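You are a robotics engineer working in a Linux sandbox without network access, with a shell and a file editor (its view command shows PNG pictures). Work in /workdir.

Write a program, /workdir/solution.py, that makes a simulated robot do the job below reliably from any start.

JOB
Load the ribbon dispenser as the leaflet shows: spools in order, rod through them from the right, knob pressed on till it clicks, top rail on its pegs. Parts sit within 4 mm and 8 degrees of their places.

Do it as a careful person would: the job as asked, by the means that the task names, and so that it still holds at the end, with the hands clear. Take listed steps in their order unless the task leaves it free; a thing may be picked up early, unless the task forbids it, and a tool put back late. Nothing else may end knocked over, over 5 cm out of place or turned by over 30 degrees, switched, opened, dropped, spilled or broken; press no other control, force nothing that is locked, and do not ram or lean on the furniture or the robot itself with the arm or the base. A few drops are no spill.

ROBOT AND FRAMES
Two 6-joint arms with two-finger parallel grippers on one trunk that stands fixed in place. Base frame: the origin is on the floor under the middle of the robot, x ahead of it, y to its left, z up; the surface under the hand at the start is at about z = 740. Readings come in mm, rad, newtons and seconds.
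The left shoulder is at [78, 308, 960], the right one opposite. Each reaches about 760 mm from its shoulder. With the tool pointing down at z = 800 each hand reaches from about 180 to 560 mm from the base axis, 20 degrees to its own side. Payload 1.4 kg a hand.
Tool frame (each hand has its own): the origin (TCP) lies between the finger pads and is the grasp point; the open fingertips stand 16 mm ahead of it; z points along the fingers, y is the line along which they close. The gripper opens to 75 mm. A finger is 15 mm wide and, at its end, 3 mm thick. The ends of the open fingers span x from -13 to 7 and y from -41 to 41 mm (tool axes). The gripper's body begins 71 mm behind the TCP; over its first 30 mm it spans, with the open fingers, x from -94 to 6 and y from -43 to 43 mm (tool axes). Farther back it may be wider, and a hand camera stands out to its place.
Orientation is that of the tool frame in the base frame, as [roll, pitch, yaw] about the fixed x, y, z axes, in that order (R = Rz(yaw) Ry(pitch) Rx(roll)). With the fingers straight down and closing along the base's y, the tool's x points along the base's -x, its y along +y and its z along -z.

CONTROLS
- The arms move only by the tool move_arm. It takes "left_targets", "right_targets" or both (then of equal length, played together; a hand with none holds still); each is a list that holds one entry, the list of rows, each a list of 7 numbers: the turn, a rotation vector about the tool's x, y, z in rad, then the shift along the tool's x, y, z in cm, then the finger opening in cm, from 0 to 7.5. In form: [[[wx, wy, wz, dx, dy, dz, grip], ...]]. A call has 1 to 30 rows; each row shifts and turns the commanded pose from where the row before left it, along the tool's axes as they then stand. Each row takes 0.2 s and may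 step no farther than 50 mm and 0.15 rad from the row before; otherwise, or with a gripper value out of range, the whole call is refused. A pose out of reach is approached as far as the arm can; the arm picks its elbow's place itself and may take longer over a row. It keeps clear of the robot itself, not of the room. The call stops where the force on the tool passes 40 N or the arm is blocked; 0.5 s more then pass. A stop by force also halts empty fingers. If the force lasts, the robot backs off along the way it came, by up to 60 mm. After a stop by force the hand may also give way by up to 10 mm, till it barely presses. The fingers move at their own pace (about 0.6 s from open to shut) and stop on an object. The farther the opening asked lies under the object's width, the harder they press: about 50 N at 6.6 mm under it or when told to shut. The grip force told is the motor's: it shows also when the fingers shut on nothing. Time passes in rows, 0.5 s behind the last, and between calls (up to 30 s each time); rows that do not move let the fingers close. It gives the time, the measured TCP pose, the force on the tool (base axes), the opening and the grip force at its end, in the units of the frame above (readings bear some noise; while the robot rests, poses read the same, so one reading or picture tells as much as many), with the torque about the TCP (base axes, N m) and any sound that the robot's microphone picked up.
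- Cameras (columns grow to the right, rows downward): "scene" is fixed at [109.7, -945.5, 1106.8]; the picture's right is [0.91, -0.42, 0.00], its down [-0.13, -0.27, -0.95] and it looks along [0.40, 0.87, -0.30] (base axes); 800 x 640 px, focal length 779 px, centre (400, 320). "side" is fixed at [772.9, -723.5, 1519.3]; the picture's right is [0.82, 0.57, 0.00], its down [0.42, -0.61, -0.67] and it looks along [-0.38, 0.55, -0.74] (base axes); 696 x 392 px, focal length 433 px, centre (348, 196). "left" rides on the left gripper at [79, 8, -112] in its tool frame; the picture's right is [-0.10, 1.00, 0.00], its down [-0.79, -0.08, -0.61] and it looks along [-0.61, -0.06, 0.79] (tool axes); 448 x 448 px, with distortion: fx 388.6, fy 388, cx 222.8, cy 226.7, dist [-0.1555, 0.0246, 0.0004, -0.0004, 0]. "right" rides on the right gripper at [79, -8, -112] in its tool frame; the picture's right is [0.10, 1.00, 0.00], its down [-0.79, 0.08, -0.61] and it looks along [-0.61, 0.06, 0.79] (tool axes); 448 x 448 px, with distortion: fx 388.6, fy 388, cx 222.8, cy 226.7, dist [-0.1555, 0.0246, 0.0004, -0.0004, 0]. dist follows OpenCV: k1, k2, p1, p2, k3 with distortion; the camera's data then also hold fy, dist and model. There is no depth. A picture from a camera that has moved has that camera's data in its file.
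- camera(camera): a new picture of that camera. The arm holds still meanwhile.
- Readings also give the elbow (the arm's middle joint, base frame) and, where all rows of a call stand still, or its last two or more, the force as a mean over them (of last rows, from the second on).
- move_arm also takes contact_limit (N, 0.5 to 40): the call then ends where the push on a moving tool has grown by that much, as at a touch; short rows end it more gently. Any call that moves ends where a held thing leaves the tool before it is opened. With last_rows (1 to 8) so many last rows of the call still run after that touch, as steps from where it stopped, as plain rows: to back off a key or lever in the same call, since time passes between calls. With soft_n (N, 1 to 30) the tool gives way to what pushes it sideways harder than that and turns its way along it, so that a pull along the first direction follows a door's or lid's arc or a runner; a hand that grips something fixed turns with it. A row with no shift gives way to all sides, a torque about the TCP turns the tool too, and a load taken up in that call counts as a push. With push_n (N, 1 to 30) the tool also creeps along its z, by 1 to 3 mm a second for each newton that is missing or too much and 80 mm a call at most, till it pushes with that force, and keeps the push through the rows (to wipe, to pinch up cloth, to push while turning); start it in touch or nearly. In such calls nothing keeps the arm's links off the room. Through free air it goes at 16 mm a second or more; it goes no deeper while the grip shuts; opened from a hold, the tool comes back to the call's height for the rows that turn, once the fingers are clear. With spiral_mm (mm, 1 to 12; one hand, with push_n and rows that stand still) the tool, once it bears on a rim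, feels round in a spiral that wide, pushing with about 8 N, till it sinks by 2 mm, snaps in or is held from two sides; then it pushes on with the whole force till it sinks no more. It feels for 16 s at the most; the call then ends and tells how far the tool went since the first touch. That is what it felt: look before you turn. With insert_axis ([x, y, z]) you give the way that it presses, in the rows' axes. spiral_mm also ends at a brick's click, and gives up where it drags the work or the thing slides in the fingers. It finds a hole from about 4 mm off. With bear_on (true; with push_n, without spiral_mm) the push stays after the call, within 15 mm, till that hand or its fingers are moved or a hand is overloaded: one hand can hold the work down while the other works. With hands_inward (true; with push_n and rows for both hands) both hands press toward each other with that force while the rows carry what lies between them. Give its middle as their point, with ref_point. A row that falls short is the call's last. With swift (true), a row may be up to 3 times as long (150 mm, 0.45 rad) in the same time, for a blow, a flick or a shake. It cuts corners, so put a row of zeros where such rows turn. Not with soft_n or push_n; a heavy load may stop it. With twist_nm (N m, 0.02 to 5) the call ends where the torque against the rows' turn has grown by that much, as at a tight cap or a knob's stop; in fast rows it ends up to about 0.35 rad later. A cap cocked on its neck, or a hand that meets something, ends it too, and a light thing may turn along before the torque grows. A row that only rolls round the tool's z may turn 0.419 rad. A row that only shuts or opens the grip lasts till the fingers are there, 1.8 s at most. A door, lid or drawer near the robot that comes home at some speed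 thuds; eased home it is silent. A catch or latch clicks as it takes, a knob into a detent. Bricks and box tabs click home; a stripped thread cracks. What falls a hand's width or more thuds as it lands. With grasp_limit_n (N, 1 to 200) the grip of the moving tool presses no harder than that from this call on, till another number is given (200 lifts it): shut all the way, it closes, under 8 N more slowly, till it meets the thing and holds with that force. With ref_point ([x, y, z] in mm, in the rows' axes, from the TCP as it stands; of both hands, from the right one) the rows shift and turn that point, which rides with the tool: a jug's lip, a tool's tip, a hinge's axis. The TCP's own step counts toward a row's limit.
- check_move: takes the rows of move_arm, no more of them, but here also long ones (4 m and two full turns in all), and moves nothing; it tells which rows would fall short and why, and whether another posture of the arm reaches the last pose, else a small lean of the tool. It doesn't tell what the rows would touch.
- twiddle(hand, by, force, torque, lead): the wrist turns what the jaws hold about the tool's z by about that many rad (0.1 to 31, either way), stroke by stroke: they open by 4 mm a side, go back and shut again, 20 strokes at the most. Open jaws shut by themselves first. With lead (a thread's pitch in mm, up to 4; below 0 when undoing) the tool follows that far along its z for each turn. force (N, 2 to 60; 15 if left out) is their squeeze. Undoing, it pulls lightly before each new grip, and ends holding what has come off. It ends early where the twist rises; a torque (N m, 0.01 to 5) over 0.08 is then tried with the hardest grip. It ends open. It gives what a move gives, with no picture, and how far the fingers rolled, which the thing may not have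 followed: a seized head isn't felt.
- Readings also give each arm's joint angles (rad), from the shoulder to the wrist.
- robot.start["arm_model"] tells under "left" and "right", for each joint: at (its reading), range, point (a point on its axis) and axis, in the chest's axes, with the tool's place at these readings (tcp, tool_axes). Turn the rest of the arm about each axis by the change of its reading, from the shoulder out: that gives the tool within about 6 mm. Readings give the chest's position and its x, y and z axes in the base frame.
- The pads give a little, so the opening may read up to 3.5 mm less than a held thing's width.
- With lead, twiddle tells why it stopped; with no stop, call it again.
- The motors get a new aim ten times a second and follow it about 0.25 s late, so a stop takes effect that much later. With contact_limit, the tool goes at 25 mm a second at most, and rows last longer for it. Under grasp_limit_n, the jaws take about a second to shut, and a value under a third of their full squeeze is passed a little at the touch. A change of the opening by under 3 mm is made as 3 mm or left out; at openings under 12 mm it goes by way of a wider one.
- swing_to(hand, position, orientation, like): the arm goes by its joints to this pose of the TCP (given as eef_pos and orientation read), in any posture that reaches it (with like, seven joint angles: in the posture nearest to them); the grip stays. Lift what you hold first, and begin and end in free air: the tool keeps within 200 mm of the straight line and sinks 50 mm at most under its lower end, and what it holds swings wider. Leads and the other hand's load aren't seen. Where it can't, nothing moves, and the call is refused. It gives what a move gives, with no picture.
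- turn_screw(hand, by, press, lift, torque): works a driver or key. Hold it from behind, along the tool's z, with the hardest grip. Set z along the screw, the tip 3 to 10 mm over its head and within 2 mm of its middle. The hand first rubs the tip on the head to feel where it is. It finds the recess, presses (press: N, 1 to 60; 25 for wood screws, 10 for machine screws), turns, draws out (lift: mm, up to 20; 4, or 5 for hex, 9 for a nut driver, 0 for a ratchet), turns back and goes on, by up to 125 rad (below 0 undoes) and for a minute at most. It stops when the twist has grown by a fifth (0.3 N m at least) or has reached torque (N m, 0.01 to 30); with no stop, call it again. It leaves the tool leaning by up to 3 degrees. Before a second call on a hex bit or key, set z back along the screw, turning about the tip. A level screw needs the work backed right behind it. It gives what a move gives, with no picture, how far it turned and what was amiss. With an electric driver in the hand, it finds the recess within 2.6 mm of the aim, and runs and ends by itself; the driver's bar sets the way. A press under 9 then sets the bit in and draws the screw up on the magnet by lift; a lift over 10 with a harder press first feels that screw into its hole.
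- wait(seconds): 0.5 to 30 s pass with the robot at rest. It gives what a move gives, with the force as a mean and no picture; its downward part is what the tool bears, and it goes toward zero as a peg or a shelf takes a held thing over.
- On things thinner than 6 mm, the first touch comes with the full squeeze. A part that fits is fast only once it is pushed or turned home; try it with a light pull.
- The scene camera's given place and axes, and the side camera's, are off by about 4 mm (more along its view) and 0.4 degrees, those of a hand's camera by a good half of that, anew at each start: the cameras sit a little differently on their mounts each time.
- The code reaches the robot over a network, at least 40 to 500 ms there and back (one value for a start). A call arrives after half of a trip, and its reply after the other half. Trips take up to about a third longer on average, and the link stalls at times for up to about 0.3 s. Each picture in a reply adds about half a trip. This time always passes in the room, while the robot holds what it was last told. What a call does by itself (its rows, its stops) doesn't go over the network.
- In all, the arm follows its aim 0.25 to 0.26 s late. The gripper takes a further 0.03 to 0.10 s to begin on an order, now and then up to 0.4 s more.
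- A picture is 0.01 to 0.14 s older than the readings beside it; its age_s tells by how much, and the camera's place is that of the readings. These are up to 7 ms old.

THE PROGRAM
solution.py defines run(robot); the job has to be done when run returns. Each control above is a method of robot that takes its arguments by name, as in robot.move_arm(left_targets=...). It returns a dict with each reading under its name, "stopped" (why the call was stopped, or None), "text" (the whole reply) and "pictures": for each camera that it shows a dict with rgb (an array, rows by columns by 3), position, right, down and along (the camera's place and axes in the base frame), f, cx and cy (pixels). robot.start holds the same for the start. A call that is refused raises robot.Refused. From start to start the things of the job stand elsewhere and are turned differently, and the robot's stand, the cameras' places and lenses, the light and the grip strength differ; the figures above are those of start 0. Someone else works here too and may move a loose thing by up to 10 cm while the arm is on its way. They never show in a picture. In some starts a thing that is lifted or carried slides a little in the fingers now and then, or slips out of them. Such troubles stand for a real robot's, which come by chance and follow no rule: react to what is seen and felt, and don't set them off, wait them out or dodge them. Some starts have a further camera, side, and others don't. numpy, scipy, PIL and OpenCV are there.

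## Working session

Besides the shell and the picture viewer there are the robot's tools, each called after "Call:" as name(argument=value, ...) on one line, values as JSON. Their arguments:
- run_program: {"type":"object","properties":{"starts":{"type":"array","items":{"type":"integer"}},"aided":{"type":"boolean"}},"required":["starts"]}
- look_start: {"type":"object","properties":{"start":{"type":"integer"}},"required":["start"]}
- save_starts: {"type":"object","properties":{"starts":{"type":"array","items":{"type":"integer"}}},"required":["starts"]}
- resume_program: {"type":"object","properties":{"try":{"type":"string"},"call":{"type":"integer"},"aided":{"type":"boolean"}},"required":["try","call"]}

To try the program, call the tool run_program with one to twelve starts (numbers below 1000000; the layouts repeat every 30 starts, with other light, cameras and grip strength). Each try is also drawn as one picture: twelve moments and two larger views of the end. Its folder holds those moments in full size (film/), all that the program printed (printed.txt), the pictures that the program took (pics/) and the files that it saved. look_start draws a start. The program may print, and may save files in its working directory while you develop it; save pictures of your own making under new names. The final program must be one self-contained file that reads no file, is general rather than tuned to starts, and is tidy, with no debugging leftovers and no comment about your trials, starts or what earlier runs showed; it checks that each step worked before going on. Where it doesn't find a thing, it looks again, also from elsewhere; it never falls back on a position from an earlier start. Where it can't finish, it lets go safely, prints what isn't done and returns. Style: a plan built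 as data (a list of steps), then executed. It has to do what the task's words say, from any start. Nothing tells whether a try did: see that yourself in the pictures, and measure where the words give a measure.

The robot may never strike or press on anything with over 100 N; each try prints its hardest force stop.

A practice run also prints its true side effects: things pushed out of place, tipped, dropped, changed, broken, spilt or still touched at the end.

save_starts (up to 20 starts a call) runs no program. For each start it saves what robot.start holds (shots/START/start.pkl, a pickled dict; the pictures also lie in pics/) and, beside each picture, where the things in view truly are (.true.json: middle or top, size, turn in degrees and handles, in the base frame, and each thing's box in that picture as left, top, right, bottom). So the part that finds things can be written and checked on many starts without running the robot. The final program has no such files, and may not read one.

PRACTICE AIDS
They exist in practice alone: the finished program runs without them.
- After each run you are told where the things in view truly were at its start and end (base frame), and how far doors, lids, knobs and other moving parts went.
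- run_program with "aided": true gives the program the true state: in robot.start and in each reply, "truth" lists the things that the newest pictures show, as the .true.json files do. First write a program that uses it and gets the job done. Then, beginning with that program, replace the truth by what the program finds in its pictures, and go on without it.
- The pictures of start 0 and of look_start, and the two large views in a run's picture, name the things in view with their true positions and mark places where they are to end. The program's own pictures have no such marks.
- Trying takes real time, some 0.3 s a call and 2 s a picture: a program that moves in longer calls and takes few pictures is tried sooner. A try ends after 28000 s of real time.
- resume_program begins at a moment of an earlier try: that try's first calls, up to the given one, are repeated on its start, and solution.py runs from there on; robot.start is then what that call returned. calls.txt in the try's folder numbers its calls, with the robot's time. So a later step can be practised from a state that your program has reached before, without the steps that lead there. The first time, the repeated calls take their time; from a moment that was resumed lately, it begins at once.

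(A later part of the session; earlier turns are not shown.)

```bash
cd /workdir; cat src/c_arm.py
```

```text
# --------------------------------------------------------------------------------------------- the arms

OPEN = 75.0
SAFE_HEIGHT = 130.0
HAND_CORNERS = [(x, y, z) for x, z in ((0, 16), (-94, -71), (92, -112)) for y in (-30, 30)]
FRICTION = np.array([0.3, 0.8, 0.6, 0.46, 0.48, 0.45]) * DEG
STIFFNESS = np.array([80, 80, 80, 10.5, 10.5, 10.5]) * 1000.0
AS_MM = np.array([1, 1, 1, 200, 200, 200])


class Chain:
    """An arm's joints as the robot describes them, in the base frame."""

    def __init__(self, model, chest):
        self.used = np.linalg.norm(model["axis"], axis=1) > 0.5
        self.rest, self.range, points, axes = (np.array(model[key], float)[self.used]
                                               for key in ("at", "range", "point", "axis"))
        self.points, self.axes = points + chest, unit(axes)
        self.tool = pose(np.add(model["tcp"], chest), turn(rotvec(np.transpose(model["tool_axes"]))))

    def forward(self, q):
        """The tool's pose, and how it moves with each joint."""
        T, points, axes = np.eye(4), [], []
        for point, axis, angle in zip(self.points, self.axes, q - self.rest):
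            points.append(apply(T, point))
            axes.append(T[:3, :3] @ axis)
            R = turn(axis * angle)
            T = T @ pose(point - R @ point, R)
        T = T @ self.tool
        return T, np.c_[np.cross(axes, T[:3, 3] - points), axes].T


def solve_joints(forward, target, q, limits):
    """The joint angles near q at which forward gives the target, or None."""
    for _ in range(40):
        T, J = forward(q)
        error, J = gap(T, target) * AS_MM, J * AS_MM[:, None]
        if norm(error) < 0.02:
            return q
        step = np.linalg.solve(J.T @ J + 25 * np.eye(6), J.T @ error)
        q = np.clip(q + step * min(1, 0.5 / np.abs(step).max()), *limits.T)
    return None


class Calibration:
    """Where a hand truly is for given joint angles: a Kalman filter that learns from the hand's pictures.

    Its state has six rows: the stand's offset, the joints' zeros, their sag, their slack, the tool's
    offset, and what is left over, which fades as the hand moves on.
    """
    LEFT_OVER = np.array([0.5, 0.5, 0.5, 0.002, 0.002, 0.002])

    def __init__(self, chain, board):
        self.chain, self.board = chain, board
        self.state = np.array([(0, 0, 4, 0, -DEG, 0), np.zeros(6), np.array([0, 0.6, -0.3, 1.1, 0.9, 0.1]) * DEG,
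                               np.array([-0.1, 0, 0, 0, -0.1, -0.1]) * DEG, np.zeros(6), np.zeros(6)])
        doubt = np.r_[10, 10, 4, 0.007, 0.007, 0.02, [0.012] * 3, [0.04] * 3, [0.007] * 6, [0.0012] * 6,
                      1.5, 1.5, 1.5, 0.008, 0.008, 0.008, self.LEFT_OVER]
        self.covariance = np.diag(doubt ** 2)

    @property
    def slack(self):
        return self.state[3]

    def load(self, q):
        return -self.chain.forward(q)[1][2] / 400

    def forward(self, q):
        stand, zero, sag, _, tool, left_over = self.state
        T, J = self.chain.forward(q + zero + sag * self.load(q))
        frame = nudged(np.eye(4), stand) @ inverse(self.board)
        return nudged(frame @ T @ nudged(np.eye(4), tool), left_over), np.kron(np.eye(2), frame[:3, :3]) @ J

    def sensitivity(self, q, way, eye):
        """How the pose of the hand's camera depends on the state."""
        T, J = self.forward(q)
        return carried(eye - T[:3, 3]) @ np.c_[carried(T[:3, 3]), J, J * self.load(q), J * way,
                                               np.kron(np.eye(2), T[:3, :3]), np.eye(6)]

    def fade(self, travel):
        kept = np.exp(-travel / 60)
        scale = np.r_[np.ones(30), [kept] * 6]
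        self.state[5] *= kept
        self.covariance *= np.outer(scale, scale)
        self.covariance[30:, 30:] += np.diag(self.LEFT_OVER ** 2 * (1 - kept ** 2))

    def learn(self, view, q, way):
        """Corrects the view's pose and the state by the grid in the picture; tells whether it could."""
        H, expected = self.sensitivity(q, way, view.eye), view.T
        before = H @ self.covariance @ H.T + np.diag(np.square(0.3 * self.LEFT_OVER))
        after = pose_from_grid(view, before)
        if after is not None:
            gain = self.covariance @ H.T @ np.linalg.inv(before)
            self.state += (gain @ gap(expected, view.T)).reshape(6, 6)
            self.covariance -= gain @ (before - after) @ gain.T
        return after is not None


class Arm:
    """One arm, steered by where its hand truly is."""

    def __init__(self, robot, name, board):
        self.robot, self.name, self.side = robot, name, 1 if name == "left" else -1
        self.chain = Chain(robot.start["arm_model"][name], robot.start["chest position"])
        self.calibration = Calibration(self.chain, board)
        self.motors, self.way, self.bias = self.chain.rest, np.zeros(6), np.zeros(6)
        self.sounds = []
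        self.read(robot.start)
        self.aim, self.goal, self.grip = self.told, self.joints, OPEN
        view = View(robot.start["pictures"][name])
        self.mount, self.mount_known = inverse(self.told) @ view.T, False
        self.check_mount(view)
        self.held, self.in_hand, self.way_out = None, np.eye(4), None

    def check_mount(self, view):
        if not self.mount_known and (mount := camera_mount(view, self.mount, self.opening)) is not None:
            self.mount, self.mount_known = mount, True

    def read(self, reply):
        """Takes in a reply; the motors' angles are refined by the told pose, which is read more finely."""
        value = {key.removeprefix(self.name + "_"): item for key, item in reply.items()}
        self.opening, self.force = value["grip_width"], np.array(value["force"])
        self.sounds += [line for line in reply["text"].splitlines() if line.startswith("heard")]
        self.told = pose(value["eef_pos"], Rotation.from_euler("xyz", value["orientation"]).as_matrix())
        rough = np.array(value["joint angles"])[self.chain.used]
        T, J = self.chain.forward(rough)
        J = J * AS_MM[:, None]
        motors = rough + np.linalg.solve(J.T @ J + 100 * np.eye(6), J.T @ (gap(T, self.told) * AS_MM))
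        self.calibration.fade(norm(J @ (motors - self.motors)) + 0.5)
        self.way = np.clip(self.way + (motors - self.motors) / (0.1 * DEG), -1, 1)
        self.motors = motors

    @property
    def joints(self):
        return self.motors + self.calibration.slack * self.way

    @property
    def T(self):
        return self.calibration.forward(self.joints)[0]

    def look(self):
        """A new picture from the hand's camera, placed in the board's frame."""
        self.read(self.robot.wait(seconds=0.5))
        view = View(self.robot.camera(camera=self.name)["pictures"][self.name])
        self.check_mount(view)
        view.T = self.T @ self.mount
        view.mask_hand(self.mount, self.opening)
        view.on_grid = self.calibration.learn(view, self.joints, self.way)
        view.balance()
        return view

    def count_cells(self, views):
        """Puts the hand and its views right where the board's outline shows them to be whole grid cells off."""
        votes = sum(outline_votes(view, -CELLS).sum(1) for view in views) - 10 * CELLS.any(1)
        self.calibration.state[0, :3] += CELLS[votes.argmax()]
        for view in views:
            view.T = shifted(view.T, CELLS[votes.argmax()])

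    def solve(self, target, near=None, margin=0.08):
        return solve_joints(self.calibration.forward, target, self.chain.rest if near is None else near,
                            self.chain.range + (margin, -margin))

    def reaches(self, *targets):
        """Whether the hand gets to all the targets and stays clear of the robot's stand there."""
        corners = np.vstack([apply(self.calibration.board @ T, HAND_CORNERS) for T in targets])
        clear = ((corners[:, 0] > 160) | (corners[:, 2] > 880)).all()
        return clear and all(self.solve(T) is not None for T in targets)

    def above(self, T, height):
        """T raised to the height, and drawn toward the shoulder as far as the reach asks."""
        T = shifted(T, max(height - T[2, 3], 0) * Z)
        inward = unit((apply(inverse(self.calibration.board), self.chain.points[0]) - T[:3, 3]) * (1, 1, 0))
        choices = (shifted(T, drawn * inward) for drawn in (0, 15, 30, -20, 50, -40, 80))
        return next((choice for choice in choices if self.solve(choice, margin=0.04) is not None), T)

    def line(self, target, step, q=None):
        """Joint angles along the straight way to the target, at most step mm apart; from q or the last goal."""
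        q = self.goal if q is None else q
        start, path = self.calibration.forward(q)[0], []
        whole = gap(start, target)
        for share in eased(max(norm(whole[:3]), norm(whole[3:]) * 300), step):
            q = self.solve(nudged(start, share * whole), q, margin=0.02)
            if q is None:
                raise Trouble(f"the {self.name} hand can't reach far enough")
            path.append(q)
        return path

    def lines(self, targets, step):
        path = [self.goal]
        for target in targets:
            path += self.line(target, step, path[-1])
        return path[1:]

    def swing(self, target, q):
        """Joint angles along the joints' own way from q to the target."""
        last = self.solve(target, margin=0.02)
        if last is None:
            raise Trouble(f"the {self.name} hand can't reach far enough")
        return [q + share * (last - q) for share in eased(400 * norm(last - q), 45)]

    def led(self, path):
        """Aims for the motors that lead each joint along the path by its friction, and then relax."""
        aims, lead = [], np.zeros(6)
        for q in path + path[-1:]:
            lead = np.clip(lead + (q - self.goal) / (0.05 * DEG), -1, 1)
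            aims.append(q + self.bias + (FRICTION - self.calibration.slack) * lead)
            self.goal = q
        return aims + [self.goal + self.bias]

    def shaken(self, path, strength):
        """Aims along the path with a tremor that keeps the joints from sticking and then dies away."""
        swings = np.r_[[strength] * (len(path) - 1), np.geomspace(strength, 1, 16), 0]
        swings *= (-1) ** np.arange(len(swings))[::-1]
        self.goal = path[-1]
        return [q + self.bias + swing * FRICTION * (1, 1, -1, 1, 1, 1)
                for q, swing in zip(path + path[-1:] * 16, swings)]

    def strained(self, point, last_force, force, rock=0.0):
        """Aims that lie so far beyond the joints that the hand, staying where it is, pushes at the point.

        At the full force the hand rocks round the point by the angle rock, so that nothing stays jammed.
        """
        T, J = self.calibration.forward(self.goal)
        J = carried(point - T[:3, 3]) @ J
        round_trip = [np.r_[0, 0, 0, np.cos(angle), 0, np.sin(angle)] * rock for angle in spread(0, 2 * np.pi, 0.6)]
        steps = [(push, np.zeros(6)) for push in np.linspace(last_force, force, 10)]
        steps += [(force, step) for step in (*round_trip * bool(rock), *np.zeros((4, 6)))]
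        return [self.goal + self.bias + J[:3].T @ push / STIFFNESS + np.linalg.solve(J, step)
                + (-1) ** k * FRICTION * (k < len(steps) - 2) for k, (push, step) in enumerate(steps)]

    def rows(self, aims):
        """Rows for move_arm, rounded as the robot rounds them so that its aim stays known."""
        rows = []
        for q in aims:
            start = self.aim
            whole = gap(start, self.chain.forward(q)[0])
            count = int(max(norm(whole[:3]) / 48, norm(whole[3:]) / 0.145)) + 1
            for k in range(count):
                step = inverse(self.aim) @ nudged(start, whole * (k + 1) / count)
                spin, shift = (rotvec(step[:3, :3]) / DEG).round(2) * DEG, step[:3, 3].round(1)
                self.aim = self.aim @ pose(shift, turn(spin))
                rows.append([*spin.tolist(), *(shift / 10).tolist(), self.grip / 10])
        return rows

    def route(self, target, height=SAFE_HEIGHT):
        """Aims that take the hand to the target, over the top of all that stands on the board."""
        path = self.line(self.above(self.calibration.forward(self.goal)[0], height), 30)
        over = self.above(target, height)
        try:
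            path += self.line(over, 45, path[-1])
        except Trouble:
            path += self.swing(over, path[-1])
        return self.led(path + self.line(target, 30, path[-1]))

    def go(self, target, height=SAFE_HEIGHT):
        play({self: self.route(target, height)})
        self.check_arrival()

    def move(self, *targets, step=25.0):
        """Goes straight from one target to the next."""
        play({self: self.led(self.lines(targets, step))})

    def check_arrival(self):
        miss = distance(self.T, self.calibration.forward(self.goal)[0])
        if miss > 15:
            raise Trouble(f"the {self.name} hand stopped {miss:.0f} mm short of its aim")

    def ease(self, *targets, step=1.5, strength=2.3):
        """Goes slowly from one target to the next, trembling, so that what it holds can find its way."""
        play({self: self.shaken(self.lines(targets, step), strength)})
        self.way = np.zeros(6)

    def settle(self, target, within=1.5):
        """Comes to rest at a near target in free air, as close as the joints allow."""
        for _ in range(5):
            self.ease(target, step=6.0, strength=2.8)
            short = np.clip(self.goal - self.joints, -0.4 * DEG, 0.4 * DEG)
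            self.bias = np.clip(self.bias + 0.3 * short, -0.6 * DEG, 0.6 * DEG)
            if norm(gap(self.T, target) * (1, 1, 0.6, 80, 80, 80)) < within:
                break

    def aim_anew(self):
        """After a move that fell short, makes the place where the hand is the one that it is aimed at."""
        angles = Rotation.from_matrix(self.told[:3, :3]).as_euler("xyz")
        self.aim, self.goal = self.told, self.joints
        with suppress(self.robot.Refused):
            self.read(self.robot.swing_to(hand=self.name, position=self.aim[:3, 3].tolist(),
                                          orientation=angles.tolist()))

    def set_grip(self, opening, **options):
        self.grip = opening
        call({self: [[0] * 6 + [opening / 10]] * 2}, **options)


def eased(length, step):
    """Shares of a way, at most step mm apart, that start and end gently."""
    count = int(np.ceil(1.5 * length / step + 0.01))
    times = np.arange(1, count + 1) / count
    return times * times * (3 - 2 * times)


def call(rows, **options):
    """One call of move_arm with the rows of one arm or of both."""
    robot = next(iter(rows)).robot
    try:
        reply = robot.move_arm(**{f"{arm.name}_targets": [part] for arm, part in rows.items()}, **options)
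    except robot.Refused as refusal:
        faults = [f"the move was refused: {refusal}"]
    else:
        for arm in rows:
            arm.read(reply)
        faults = [line for line in reply["text"].splitlines() if "out of reach" in line or "leant on" in line]
        faults += [reply["stopped"]] if reply["stopped"] else []
    if faults:
        for arm in rows:
            arm.aim_anew()
        raise Trouble(faults[-1])


def play(aims):
    """Sends one arm or both together through their motors' aims."""
    rows = {arm: arm.rows(part) for arm, part in aims.items()}
    count = max(map(len, rows.values()), default=0)
    rows = {arm: part + [[0] * 6 + [arm.grip / 10]] * (count - len(part)) for arm, part in rows.items()}
    for first in range(0, count, 30):
        call({arm: part[first:first + 30] for arm, part in rows.items()})


def hand_pose(place, yaw, tilt=0.0, lean=0.0):
    """Fingers down, with the camera looking along yaw; tilt swings them that way, lean to the left of it."""
    return pose(place, turn(Z * yaw) @ turn(X * lean) @ turn(Y * (np.pi - tilt)))


def tip_pose(place, yaw, tilt=0.0):
    """The hand's pose that has the middle of its fingertips at the place."""
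    return hand_pose(place, yaw, tilt) @ pose((-0.4, 0, -16))


def view_pose(spot, reach, yaw, tilt=0.0, lean=0.0):
    """The hand's pose from which its camera sees the spot that far away, clear of the fingers."""
    return hand_pose(spot, yaw, tilt, lean) @ pose((0.39 * reach - 79, 0, 112 - 0.92 * reach))


def sight(arm, spot, reach, yaws):
    """A pose that the arm gets to from which its camera sees the spot, looking along one of the yaws (degrees)."""
    for tilt, lean in ((10, 0), (20, 0), (0, 0), (15, 15), (15, -15), (-10, 0), (30, 0), (30, 30), (30, -30)):
        for yaw in yaws:
            T = view_pose(spot, reach, yaw * DEG, tilt * DEG, lean * DEG)
            if arm.reaches(T):
                return T
    raise Trouble(f"the {arm.name} hand can't get its camera where it should look")
```

```bash
cd /workdir; cat src/b_vision.py
```

```text
# ------------------------------------------------------------------------------ the parts and the hand

BOARD_HALF = np.array([160.0, 380.0])
BOARD_TOP = 746.0
GRID = 25.4
CELLS = GRID * np.mgrid[-2:3, -2:3, 0:1].reshape(3, -1).T

AXIS_HEIGHT = 40.6
PLATE_INSIDE, PLATE_OUTSIDE, PLATE_TOP = 79.5, 91.5, 74.0
PEG_PLACE = 85.5
SLOT_PITCH = 27.0
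SPOOL_RADIUS = 25.0
ROD_TIP, ROD_MIDDLE, KNOB_ON_ROD = 110.0, -2.5, 108.0
RAIL_HEIGHT = 78.5

# How far a guess may be off along and about x, y and z: for a part that rests in a known way, for one that
# lies anyhow, and for one that sits in the dispenser.
LEVEL = [8, 8, 0.3, 0.005, 0.005, 0.15]
ASKEW = [8, 8, 3, 0.08, 0.08, 0.15]
SEATED = [1, 3, 0.3, 0.005, 0.005, 0.01]
ALL_CHANNELS = np.eye(3, dtype=np.float32)
REDNESS = np.float32([[1.0], [-0.5], [-0.5]])


@dataclass(eq=False)
class Model:
    """A part, with its long axis along y.

    rests lists the heights of its middle and the pitches (degrees) with which it may lie, first in its holder
    and then on the bare board; perches those on top of the dispenser.  Its edges are sought in the given mix
    of colour channels.
    """
    name: str
    shapes: list
    colour: str
    spacing: float
    rests: tuple = ((0, 0),)
    perches: tuple = ()
    holder: tuple = ()
    channels: np.ndarray = field(default_factory=lambda: ALL_CHANNELS)
    turn_step: float = 12 * DEG
    turn_span: float = np.pi
    rolls: bool = False
    two_way: bool = False

    def stances(self, height, pitch):
        span = 0.1 if pitch == 90 else 2 * np.pi if pitch else self.turn_span
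        return [flat_pose(0, 0, height, yaw, pitch * DEG) for yaw in np.arange(0, span - 0.01, self.turn_step)]

    @cached_property
    def surface(self):
        """Points on the coloured shapes, their normals and their colours."""
        patches = [(points, normals, [shape.colour] * len(points)) for shape in self.shapes if shape.colour
                   for points, normals in shape.surface(2 * self.spacing)]
        return [np.concatenate(part) for part in zip(*patches)]


def blocks(x, y, half_x, half_y, top):
    """A holder: two blocks on the board, one at x, y and one opposite."""
    return [Box((k * x - half_x, k * y - half_y, 0), (k * x + half_x, k * y + half_y, top)) for k in (-1, 1)]


def spool_model(colour):
    shapes = [Round((0, 0, 0), 1, 19.2, 23.5, colour, rims=())]
    for side in (-1, 1):
        shapes += [Round((0, side * 10.35, 0), 1, 1.4, SPOOL_RADIUS, "wood"),
                   Round((0, side * 11.06, 0), 1, 0, 22, "wood", drawn=False),
                   Round((0, side * 11.06, 0), 1, 0, 15, colour, drawn=False),
                   *(Round((0, side * 11.06, 0), 1, 0, radius) for radius in (7.8, 11, 19))]
    return Model(f"{colour} spool", shapes, colour, 3.5, ((27.6, 0), (25, 0), (11, 90), (16.5, 77)),
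                 ((AXIS_HEIGHT, 0), (54, 0), (52, 35), (41, 90)), blocks(17.5, 0, 1.5, 12, 9),
                 turn_step=30 * DEG, rolls=True, two_way=True)


def dispenser_model():
    shapes = [Box((-40, -95, 0), (40, 95, 13.6), "cream")]
    shapes += [Box((-29.8, k * SLOT_PITCH - 1.35, 13.6), (29.8, k * SLOT_PITCH + 1.35, 29.6), "wood")
               for k in range(-2, 3)]
    for side in (-1, 1):
        near, far = sorted((side * PLATE_INSIDE, side * PLATE_OUTSIDE))
        shapes += [Box((-31.9, near, 13.6), (31.9, far, 73.8), "cream"),
                   Round((0, side * PEG_PLACE, 79), 2, 10, 3, rims=()),
                   Round((0, near, AXIS_HEIGHT), 1, 0, 9.5), Round((0, far, AXIS_HEIGHT), 1, 0, 9.5),
                   Round((side * 18, 0, 18), 1, 2 * PLATE_INSIDE, 4, "wood", rims=())]
    return Model("dispenser", shapes, "cream", 5.0)


DISPENSER = dispenser_model()
ROD = Model("rod", [Round((0, -99, 0), 1, 18, 10.7, "black"), Round((0, 3, 0), 1, 186, 4, "wood", rims=()),
                    Round((0, 104, 0), 1, 8, 2.8, "wood", rims=()), Round((0, 109.6, 0), 1, 0, 1.7),
                    Round((0, -110, 0), 1, 0, 8.5)], "wood", 3.0, ((20, 0), (7.5, -2)), ((39, 1), (30, 7)),
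            blocks(0, 70, 10.5, 3, 23), turn_step=6 * DEG, turn_span=2 * np.pi, rolls=True)
KNOB = Model("knob", [Round((0, 0, 0), 1, 16, 11, "red"), Round((0, -9, 0), 1, 2, 9, end_radius=11, rims=(-1,)),
                      Round((0, 9, 0), 1, 2, 11, end_radius=9, rims=(1,)),
                      *(Round((0, y, 0), 1, 0, 6.5, "red", drawn=False) for y in (-10, 10))], "red", 2.0,
             ((17, 0), (11, 0), (10, 90)), ((AXIS_HEIGHT, 0),), blocks(9, 0, 1.5, 7, 9), turn_step=30 * DEG, rolls=True)
RAIL = Model("rail", [Box((-14, -98, -4.5), (14, 98, 4.5), "red"), Round((0, -PEG_PLACE, 4.5), 2, 0, 3.5),
                      Round((0, PEG_PLACE, 4.5), 2, 0, 3.5)], "red", 3.0, ((11.4, 0), (4.5, 0)),
             ((RAIL_HEIGHT, 0), (89, 0), (70, 0)), blocks(0, 60, 11, 3, 7), REDNESS, two_way=True)

# A finger's outline as its hand's camera sees it, from the wedge round the tip to the back of the finger:
# tool x, distance outward from the gripping face, tool z.
FINGER = np.array([(-60, 2.6, -41), (-41.0, 1.75, -24.1), (-26.8, 0.8, -8.7), (-19.4, 0.3, -1.2),
                   (-12.7, 0.2, 7.0), (-5.2, 0.25, 15.5), (5.5, 0.2, 15.9), (6.3, 2.8, 14.9), (6.3, 5.3, 2.2),
                   (6.3, 8.5, -14.0), (6.3, 10.3, -19.0), (6.3, 15.1, -30.6), (6.3, 21.8, -45.8),
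                   (6.3, 27, -57), (6.3, 27, -75), (-40, 3, -70)])


def finger(side, opening):
    return FINGER * (1, side, 1) + side * opening / 2 * Y


def hand_points(opening):
    """Points on the outside of a hand, in its tool frame: the fingers, the gripper's body and the camera."""
    shares = spread(0, 1, 0.25)[:, None, None]
    fingers = [(outline[:-1] + shares * np.diff(outline, axis=0)).reshape(-1, 3)
               for outline in (finger(-1, opening), finger(1, opening))]
    body = np.mgrid[-94:7:20, -43:44:21.5, -71:-70].reshape(3, -1).T
    camera = [(x, y, z) for x, z in ((62, -125), (96, -99), (110, -117)) for y in range(-30, 31, 15)]
    return np.vstack([*fingers, body, camera])


@dataclass
class FingerEnds:
    opening: float
    drawn: bool = True
    colour: str = None

    def edges(self, eye, spacing):
        for side in (-1, 1):
            corners = finger(side, self.opening)[1:13]
            for a, b in zip(corners, corners[1:]):
                share = spread(0, 1, spacing / norm(b - a))[:, None]
                yield a + share * (b - a), np.tile(unit(b - a), (len(share), 1))

    def blocks(self, points, eye):
        return np.zeros(len(points), bool)


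# ------------------------------------------------------------------------------------------- pictures

# log(R/G) and log(B/G) against the board's grey, their spreads, and the range of log brightness.
COLOURS = {
    "cream": (0.09, -0.13, 0.06, 0.07, -0.9, 9), "wood": (0.22, -0.32, 0.08, 0.11, -1.2, 9),
    "red": (1.2, 0.06, 0.4, 0.2, -9, 9), "pink": (0.43, 0.08, 0.13, 0.1, -0.45, 9),
    "green": (-0.32, -0.46, 0.18, 0.18, -9, 9), "blue": (-0.23, 0.42, 0.15, 0.18, -9, 9),
    "yellow": (0.24, -1.15, 0.15, 0.35, -9, 9), "white": (0.06, -0.07, 0.07, 0.08, 0.1, 9),
    "black": (0.09, -0.05, 0.09, 0.1, -9, -0.3),
}


class View:
    """A picture with its camera.  T is the camera's pose, first as told and then in the board's frame."""

    def __init__(self, picture):
        self.rgb = np.asarray(picture["rgb"], np.float32)
        self.size = np.array(self.rgb.shape[1::-1])
        self.focal = np.array([picture["f"], picture.get("fy", picture["f"])], float)
        self.centre = np.array([picture["cx"], picture["cy"]]) - 0.5
        self.dist = np.array(picture.get("dist", np.zeros(5)), float)
        axes = np.array([picture["right"], picture["down"], picture["along"]]).T
        self.T = pose(picture["position"], turn(rotvec(axes)))
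        self.clear = np.ones(self.rgb.shape[:2], bool)
        self.grey = np.log([140.0, 140.0, 140.0])
        self.maps = {}

    @property
    def eye(self):
        return self.T[:3, 3]

    def pixels(self, local):
        x, y = (local[..., k] / np.maximum(local[..., 2], 1) for k in (0, 1))
        k1, k2, p1, p2, k3 = self.dist
        r = np.minimum(x * x + y * y, 1.5)
        radial = 1 + r * (k1 + r * (k2 + r * k3))
        return np.stack([x * radial + 2 * p1 * x * y + p2 * (r + 2 * x * x),
                         y * radial + p1 * (r + 2 * y * y) + 2 * p2 * x * y], -1) * self.focal + self.centre

    def project(self, points):
        """The pixels of points, and which of them lie in the picture and clear of the camera's own hand."""
        local = (points - self.eye) @ self.T[:3, :3]
        uv = self.pixels(local)
        inside = (local[..., 2] > 30) & (uv > 4).all(-1) & (uv < self.size - 5).all(-1)
        return uv, inside & self.pick(self.clear, uv)

    def pick(self, image, uv):
        at = np.clip(uv + 0.5, 0, self.size - 1).astype(int)
        return image[at[..., 1], at[..., 0]]

    def rays(self, uv):
        K = np.array([[self.focal[0], 0, self.centre[0]], [0, self.focal[1], self.centre[1]], [0, 0, 1]])
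        flat = cv2.undistortPointsIter(np.asarray(uv, float).reshape(-1, 1, 2), K, self.dist, None, None,
                                       (cv2.TERM_CRITERIA_COUNT, 12, 0))[:, 0]
        return np.c_[flat, np.ones(len(flat))]

    def mask_hand(self, mount, opening):
        """Marks the pixels that the camera's own hand covers."""
        covered = np.zeros(self.clear.shape, np.uint8)
        body = np.array([(x, y, z) for x, z in ((-8, -52), (20, -100)) for y in np.linspace(-70, 70, 8)])
        body[8:] = body[:7:-1]
        for outline in (finger(-1, opening), finger(1, opening), body):
            cv2.fillPoly(covered, [np.round(self.pixels(apply(inverse(mount), outline))).astype(np.int32)], 1)
        self.clear = cv2.dilate(covered, np.ones((9, 9))) == 0

    def balance(self):
        """Takes the board's colour as the reference for all others."""
        spots = np.mgrid[-150:151:8, -370:371:8, 0:1].reshape(3, -1).T
        uv, ok = self.project(spots)
        if ok.sum() > 30:
            logs = np.log(self.pick(cv2.blur(self.rgb, (3, 3)), uv[ok]) + 10)
            tint = logs - logs.mean(1, keepdims=True)
            bluest = tint[:, 2] - tint[:, 0] >= np.percentile(tint[:, 2] - tint[:, 0], 50)
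            self.grey = np.median(tint[bluest], 0) + np.percentile(logs[bluest].mean(1), 60)
            self.maps = {}

    def likeness(self, colour):
        """How much each pixel looks like the named colour, from 0 to 1."""
        if colour not in self.maps:
            logs = np.log(cv2.GaussianBlur(self.rgb, (0, 0), 0.8) + 10) - self.grey
            a, b, spread_a, spread_b, darkest, brightest = COLOURS[colour]
            level = logs.mean(2)
            far = (((logs[..., 0] - logs[..., 1] - a) / spread_a) ** 2
                   + ((logs[..., 2] - logs[..., 1] - b) / spread_b) ** 2
                   + ((level - np.clip(level, darkest, brightest)) / 0.12) ** 2)
            self.maps[colour] = (1 / (1 + (far / 2.5) ** 3)).astype(np.float32)
        return self.maps[colour]


# ------------------------------------------------------------------- a camera's pose from the board's grid

def grid_marks(view):
    """Points on thin, faintly bright lines, and the lines' directions there."""
    level = np.log(view.rgb.mean(2) + 20)
    angles = np.arange(12) * np.pi / 12
    rows, columns = np.mgrid[-10:11, -10:11]
    ridge, offset = [], []
    for c, s in zip(np.cos(angles), np.sin(angles)):
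        kernel = np.exp(-(columns * c + rows * s) ** 2 / 1.6 - (rows * c - columns * s) ** 2 / 32)
        smooth = cv2.filter2D(level, -1, kernel / kernel.sum(), borderType=cv2.BORDER_REPLICATE)
        a, b, near_a, near_b = (cv2.warpAffine(smooth, np.float32([[1, 0, -d * c], [0, 1, -d * s]]),
                                               level.shape[::-1], borderMode=cv2.BORDER_REPLICATE)
                                for d in (3, -3, 1, -1))
        ridge.append(smooth - (a + b) / 2 - np.abs(a - b) / 2)
        offset.append((near_a - near_b) / 2 / np.maximum(2 * smooth - near_a - near_b, 1e-6))
    ridge = np.array(ridge)
    best = ridge.argmax(0)
    offset = np.take_along_axis(np.array(offset), best[None], 0)[0]
    soft = cv2.GaussianBlur(view.rgb, (0, 0), 1.5)
    plain = cv2.morphologyEx(np.log(soft.mean(2) + 20), cv2.MORPH_GRADIENT, np.ones((7, 7))) < 0.22
    grain = cv2.blur(np.abs(cv2.GaussianBlur(level, (0, 0), 0.8) - cv2.GaussianBlur(level, (0, 0), 2)), (21, 21))
    ok = ((ridge.max(0) > np.clip(1.6 * grain, 0.012, 0.024)) & (np.abs(offset) < 0.6) & plain & view.clear
          & (np.ptp(soft, axis=2) < 0.25 * (soft.max(2) + 10)))
    ok[:5] = ok[-5:] = ok[:, :5] = ok[:, -5:] = False
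    _, labels, stats, _ = cv2.connectedComponentsWithStats(ok.astype(np.uint8))
    v, u = np.nonzero(ok & (stats[:, 2:4].max(1) >= 9)[labels])
    best = best[v, u]
    before, top, after = (ridge[(best + k) % 12, v, u] for k in (-1, 0, 1))
    angle = angles[best] + np.pi / 24 * (after - before) / np.maximum(2 * top - before - after, 1e-6)
    across = np.c_[np.cos(angles[best]), np.sin(angles[best])]
    return np.c_[u, v] + offset[v, u, None] * across, np.c_[-np.sin(angle), np.cos(angle)]


def level_with_grid(T, planes):
    """Turns the camera till the planes through its marks hold the grid's two directions."""
    for scale in (0.15, 0.1, 0.07, 0.05, 0.04, 0.03, 0.03):
        normals = planes @ T[:3, :3].T
        family = np.abs(normals[:, :2]).argmin(1)
        error = normals[np.arange(len(normals)), family]
        J, weight = np.cross(normals, np.eye(3)[family]), 1 / (1 + (error / scale) ** 2) ** 2
        step = -np.linalg.solve(J.T @ (J * weight[:, None]) + 0.3 * np.eye(3), J.T @ (weight * error))
        T = nudged(T, np.r_[0, 0, 0, step])
    return T


def phase_with_grid(T, rays, family):
    """Sets the camera's height and shift so that the marks fall on grid lines."""
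    heights, trials = T[2, 3] + np.arange(-25, 25, 1.5), []
    for lean in np.mgrid[0:1, 0:1, 0:1, -1:2, -1:2, 0:1].reshape(6, -1).T * 0.01:
        leaned = nudged(T, lean)
        way = rays @ leaned[:3, :3].T
        slope = way[np.arange(len(way)), family] / -way[:, 2]
        waves = np.array([np.exp(2j * np.pi / GRID * heights[:, None] * slope[family == k]).sum(1) for k in (0, 1)])
        best = np.abs(waves).sum(0).argmax()
        shift = wrapped(-np.angle(waves[:, best]) / (2 * np.pi) * GRID - T[:2, 3], GRID)
        trials.append((np.abs(waves[:, best]).sum(), shifted(leaned, np.r_[shift, heights[best] - T[2, 3]])))
    return max(trials, key=lambda trial: trial[0])[1]


def snap_to_grid(view, T, rays, family, prior, information):
    """Least squares of the marks against the grid; gives the pose, its information and the marks that agree."""
    index = np.arange(len(rays))
    for scale in (4, 3, 2, 1.5, 1, 0.7, 0.7, 0.7):
        way = rays @ T[:3, :3].T
        reach = -T[2, 3] / way[:, 2]
        normal = np.eye(3)[family]
        normal[:, 2] = -way[index, family] / way[:, 2]
        pixel = view.focal[0] / reach / np.linalg.norm(normal, axis=1)
        error = wrapped(T[family, 3] + way[index, family] * reach, GRID) * pixel
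        J = np.c_[normal, np.cross(way * reach[:, None], normal)] * pixel[:, None]
        weight = 0.5 / (1 + (error / scale) ** 2) ** 2
        H = J.T @ (J * weight[:, None]) + information
        T = nudged(T, np.linalg.solve(H, information @ gap(T, prior) - J.T @ (weight * error)))
    return T, H, np.abs(error) < 1


def outline_points(inset):
    """Points round the board, inset from its edge, and the axis that each one's edge lies across."""
    points, across = [], []
    for axis in (0, 1):
        for side in (-1, 1):
            along = spread(25 - BOARD_HALF[1 - axis], BOARD_HALF[1 - axis] - 25, 8)[:, None]
            points.append(side * (BOARD_HALF[axis] - inset) * np.eye(3)[axis] + along * np.eye(3)[1 - axis])
            across += [axis] * len(along)
    return np.vstack(points), np.array(across)


def outline_votes(view, shifts):
    """For each shift of the board and each point of its outline: 1 where the picture shows dark board inside and
    light table outside, -0.5 where it shows the same on both sides."""
    level = cv2.GaussianBlur(view.rgb.mean(2), (0, 0), 1)
    (inner, inner_ok), (outer, outer_ok) = (view.project(outline_points(inset)[0] + shifts[:, None])
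                                            for inset in (5, -9))
    inner, outer = view.pick(level, inner), view.pick(level, outer)
    return (inner_ok & outer_ok & (inner > 45)) * ((outer > 1.3 * inner) - 0.5 * (np.abs(outer - inner) < 0.1 * inner))


def pose_from_grid(view, covariance):
    """Corrects view.T by the grid.  Gives the covariance left, or None where too little of the grid shows."""
    prior, information = view.T, np.linalg.inv(covariance)
    uv, direction = grid_marks(view)
    if len(uv) < 120:
        return None
    rays = view.rays(uv)
    planes = unit(np.cross(rays, view.rays(uv + direction)))
    fits = []
    for afresh in (False, True):
        T = level_with_grid(prior, planes) if afresh else prior
        normals, way = np.abs(planes @ T[:3, :3].T), rays @ T[:3, :3].T
        spots = T[:2, 3] - way[:, :2] * T[2, 3] / np.minimum(way[:, 2:], -0.1)
        usable = (normals[:, :2].min(1) < 0.15) & (way[:, 2] < -0.25) & (np.abs(spots) < BOARD_HALF + 20).all(1)
        family = normals[usable, :2].argmax(1)
        if usable.sum() < 100:
            continue
        if afresh:
            T = phase_with_grid(T, rays[usable], family)
        T, H, agree = snap_to_grid(view, T, rays[usable], family, T, 0.05 * information)
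        if agree.mean() > 0.55 and min(agree[family == k].sum() for k in (0, 1)) > 25:
            fits.append((agree.sum(), T, H, rays[usable], family))
        if agree.mean() > 0.85 and fits:
            break
    if not fits:
        return None
    _, view.T, H, rays, family = max(fits, key=lambda fit: fit[0])
    misses = gap(prior, view.T) + np.c_[CELLS, 0 * CELLS]
    doubt = np.einsum("ij,jk,ik->i", misses, np.linalg.inv(covariance + np.linalg.inv(H)), misses)
    cell = CELLS[(doubt - outline_votes(view, -CELLS).sum(1) / 2).argmin()]
    T, H, agree = snap_to_grid(view, shifted(view.T, cell), rays, family, prior, information)
    view.T = T if agree.mean() > 0.5 else prior
    return np.linalg.inv(H) if agree.mean() > 0.5 else None


def find_board(view):
    """The board's pose in the base frame from a fixed camera's picture, or None."""
    told, trials = view.T, []
    shifts = np.mgrid[250:620:6, -350:250:6, 0:1].reshape(3, -1).T
    across = outline_points(0)[1]
    for yaw in np.arange(-12, 13, 1.5) * DEG:
        frame = flat_pose(0, 0, BOARD_TOP, yaw)
        view.T = inverse(frame) @ told
        votes = outline_votes(view, shifts) > 0
        score = np.sqrt(votes[:, across == 0].sum(1)) + np.sqrt(votes[:, across == 1].sum(1))
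        trials.append((score.max(), frame @ pose(shifts[score >= score.max() - 0.05].mean(0))))
    view.T = told
    score, board = max(trials, key=lambda trial: trial[0])
    return board if score > 9 else None


# ---------------------------------------------------------------------------------- finding and measuring

def thinned(points, count):
    return points[np.linspace(0, len(points) - 1, min(count, len(points))).astype(int)]


def colour_samples(model, eye):
    """Points that should show each of the model's colours to this eye, and points beside the model."""
    points, normals, colours = model.surface
    facing, alone = (unit(eye - points) * normals).sum(1), [(model.shapes, np.eye(4))]
    front = thinned(np.nonzero(facing > 0.3)[0], 260)
    beside = thinned((points + 6 * normals)[np.abs(facing) < 0.5], 160)
    shown = ~hidden(np.vstack([points[front], beside + 300 * unit(beside - eye)]), eye, alone)
    front, beside = front[shown[:len(front)]], beside[shown[len(front):]]
    groups = {None: beside, **{colour: points[front[colours[front] == colour]] for colour in set(colours[front])}}
    return {colour: thinned(part, 45) for colour, part in groups.items() if len(part)}


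def colour_scores(model, views, R, centres, others=(), in_sight=0.6):
    """How well the model, turned by R and put at each of the centres, matches the colours in the views.

    It counts against a place where less than the share in_sight of a colour can be seen.
    """
    sums, counts = {}, {}
    probes = thinned(centres, 20)[:, None] + thinned(model.surface[0], 30) @ R.T
    for view in views:
        if not view.project(probes)[1].any():
            continue
        for colour, points in colour_samples(model, (view.eye - centres.mean(0)) @ R).items():
            spots = (centres[:, None] + points @ R.T).astype(np.float32)
            uv, ok = view.project(spots)
            ok &= ~hidden(spots[0], view.eye, others)
            sums[colour] = sums.get(colour, 0) + (view.pick(view.likeness(colour or model.colour), uv) * ok).mean(1)
            counts[colour] = counts.get(colour, 0) + ok.mean(1)
    shares = {colour: (sums[colour] + 0.01) / np.maximum(counts[colour] + 0.02, in_sight) for colour in sums}
    beside = shares.pop(None, 0)
    if not shares:
        return np.zeros(len(centres))
    return np.prod(list(shares.values()), axis=0) ** (1 / len(shares)) * (1 - 0.8 * beside)


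def search(model, views, stances, middle, half, step, others=()):
    """The free places within half of middle where the model, in one of the stances, best matches the colours."""
    spots = np.array([(middle[0] + x, middle[1] + y, 0) for x in spread(-half[0], half[0], step)
                      for y in spread(-half[1], half[1], step)])
    if stances[0][2, 3] < 29:
        spots = spots[~hidden(spots + Z, 1e5 * Z, others)]
    hits, seen = np.zeros(len(spots)), np.zeros(len(spots))
    for view in views:
        uv, ok = view.project(spots + stances[0][2, 3] * Z)
        hits += ok * view.pick(cv2.dilate(view.likeness(model.colour), np.ones((21, 21))), uv)
        seen += ok
    spots = spots[hits >= 0.4 * np.maximum(seen, 0.1 * (len(spots) > 200))]
    tiles = np.floor((spots[:, :2] - middle[:2] + 60) / 120) @ (1, 100)
    trials = []
    for tile in np.unique(tiles):
        for stance in stances:
            centres = spots[tiles == tile] + stance[2, 3] * Z
            scores = colour_scores(model, views, stance[:3, :3], centres)
            trials += [(scores[k], pose(centres[k], stance[:3, :3])) for k in np.argsort(-scores)[:12]]
    peaks = []
    for _, T in sorted(trials, key=lambda trial: -trial[0]):
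        if len(peaks) < 6 and all(norm(gap(T, peak) * (1, 1, 1, 40, 40, 40)) > 2.2 * step for peak in peaks):
            peaks.append(T)
    return peaks


def edge_offsets(view, image, uv, normals, reach):
    """How far along each normal the picture's nearest clear edge lies, and whether there is one."""
    steps = np.arange(-reach - 1, reach + 1.01, 0.5)
    profile = 0
    for aside in (-1, 0, 1):
        at = ((uv + aside * normals[:, ::-1] * (1, -1))[:, None] + steps[:, None] * normals[:, None]).astype("f4")
        profile = profile + np.atleast_3d(cv2.remap(image, at[..., 0], at[..., 1], cv2.INTER_LINEAR)) / 3
    slope = np.linalg.norm(profile[:, 2:] - profile[:, :-2], axis=2)
    before, top, after = slope[:, :-2], slope[:, 1:-1], slope[:, 2:]
    merit = ((top >= after) & (top > before) & (top > 8)) * np.minimum(top, 40)
    merit = merit * np.exp(-1.5 * (steps[2:-2] / reach) ** 2)
    best = (np.arange(len(uv)), merit.argmax(1))
    fraction = (after - before)[best] / 4 / np.maximum((2 * top - before - after)[best], 1e-3)
    return steps[2:-2][best[1]] + fraction, merit[best] > 0


@dataclass
class Fit:
    T: np.ndarray
    support: float
    points: int
    merit: float = 0.0

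    @property
    def sure(self):
        return self.points >= 20 and self.support >= 0.53 and self.merit >= max(0.03, (0.69 - self.support) / 0.6)

    @property
    def clear(self):
        return self.merit >= 0.35 and self.support >= 0.72 and self.points >= 50


def fit_edges(model, views, guess, freedom, axes=np.eye(3), others=(), reach=8):
    """Moves the model from the guess till its edges lie on those in the views.

    freedom tells how far the guess may be off along and about the given axes; others may hide the model.
    """
    basis = np.kron(np.eye(2), axes)
    information = basis @ np.diag(1 / np.square(freedom)) @ basis.T
    images = [view.rgb @ model.channels for view in views]
    T, error, count = guess, np.zeros(0), 0
    for span in [r for r in (16, 12, 8, 6, 4, 3, 2, 2) if r <= reach]:
        rows, offsets, count = [], [], 0
        for view, image in zip(views, images):
            eye = apply(inverse(T), view.eye)
            points, tangents = (np.vstack(part) for part in zip(
                *(edge for shape in model.shapes if shape.drawn for edge in shape.edges(eye, model.spacing))))
            points, tangents = apply(T, points), tangents @ T[:3, :3].T
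            uv, ok = view.project(points)
            ok &= ~hidden(points, view.eye, [(model.shapes, T), *others])
            if ok.any():
                points, uv = points[ok], uv[ok]
                normals = unit(view.project(points + 0.1 * tangents[ok])[0] - uv)[:, ::-1] * (1, -1)
                pull = np.stack([((view.project(points + 0.1 * e)[0] - uv) * normals).sum(1) for e in np.eye(3)], 1)
                offset, found = edge_offsets(view, image, uv, normals, span)
                rows.append(10 * np.c_[pull, np.cross(points - T[:3, 3], pull)][found])
                offsets.append(offset[found])
                count += ok.sum()
        if not rows:
            return Fit(guess, 0.0, 0)
        J, offset, step = np.vstack(rows), np.concatenate(offsets), np.zeros(6)
        for scale in np.array([1.0, 0.6, 0.4, 0.3, 0.3]) * span:
            weight = 0.5 / (1 + ((offset - J @ step) / scale) ** 2) ** 2
            step = np.linalg.solve(J.T @ (J * weight[:, None]) + information,
                                   J.T @ (weight * offset) + information @ gap(T, guess))
        T, error = nudged(T, step), offset - J @ step
    return Fit(T, float((np.abs(error) < 1).sum() / max(count, 1)), int(count))


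def measure(model, views, guess, freedom, others=(), in_sight=0.0, **options):
    """Fits the model near the guess and rates the fit by the colours too."""
    fit = fit_edges(model, views, guess, freedom, others=others, **options)
    fit.merit = fit.support * colour_scores(model, views, fit.T[:3, :3], fit.T[None, :3, 3], others, in_sight)[0]
    return fit


def find(model, views, rests, middle, half, others=()):
    """The best fit of the model in one of the rests within half of middle; a clear fit ends the search."""
    fits, step = [Fit(np.eye(4), 0.0, 0)], 2 * model.spacing
    for rest in rests:
        stances = model.stances(*rest)
        peaks = search(model, views, stances, middle, half, step, others)
        guesses = [shifted(stance, peak[:3, 3] * (1, 1, 0))
                   for peak in peaks[:1] for stance in stances if len(stances) <= 6]
        for peak in peaks:
            finer = [nudged(peak, np.r_[0, 0, 0, Z * k * model.turn_step / 4]) for k in range(-2, 3)]
            guesses += search(model, views, finer, peak[:3, 3], (step, step), step / 3)[:1]
        freedom = LEVEL if rest == model.rests[0] else ASKEW
        fits += [measure(model, views, guess, freedom, others, 0.6) for guess in guesses]
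        if any(fit.clear for fit in fits):
            break
    return max(fits, key=lambda fit: fit.merit)


def camera_mount(view, told, opening):
    """Where a hand's camera truly sits in its tool frame, from the outline of the fingers; or None."""
    placed, clear = view.T, view.clear
    view.T, view.clear = told, np.ones_like(clear)
    model = Model("fingers", [FingerEnds(opening)], "black", 1.0)
    fits = [fit_edges(model, [view], pose(shift), [4, 4, 4, 0.003, 0.003, 0.003], reach=12)
            for shift in np.vstack([np.zeros(3), 4 * np.eye(3), -4 * np.eye(3)])]
    view.T, view.clear = placed, clear
    best = max(fits, key=lambda fit: fit.support)
    return inverse(best.T) @ told if best.support > 0.6 else None
```

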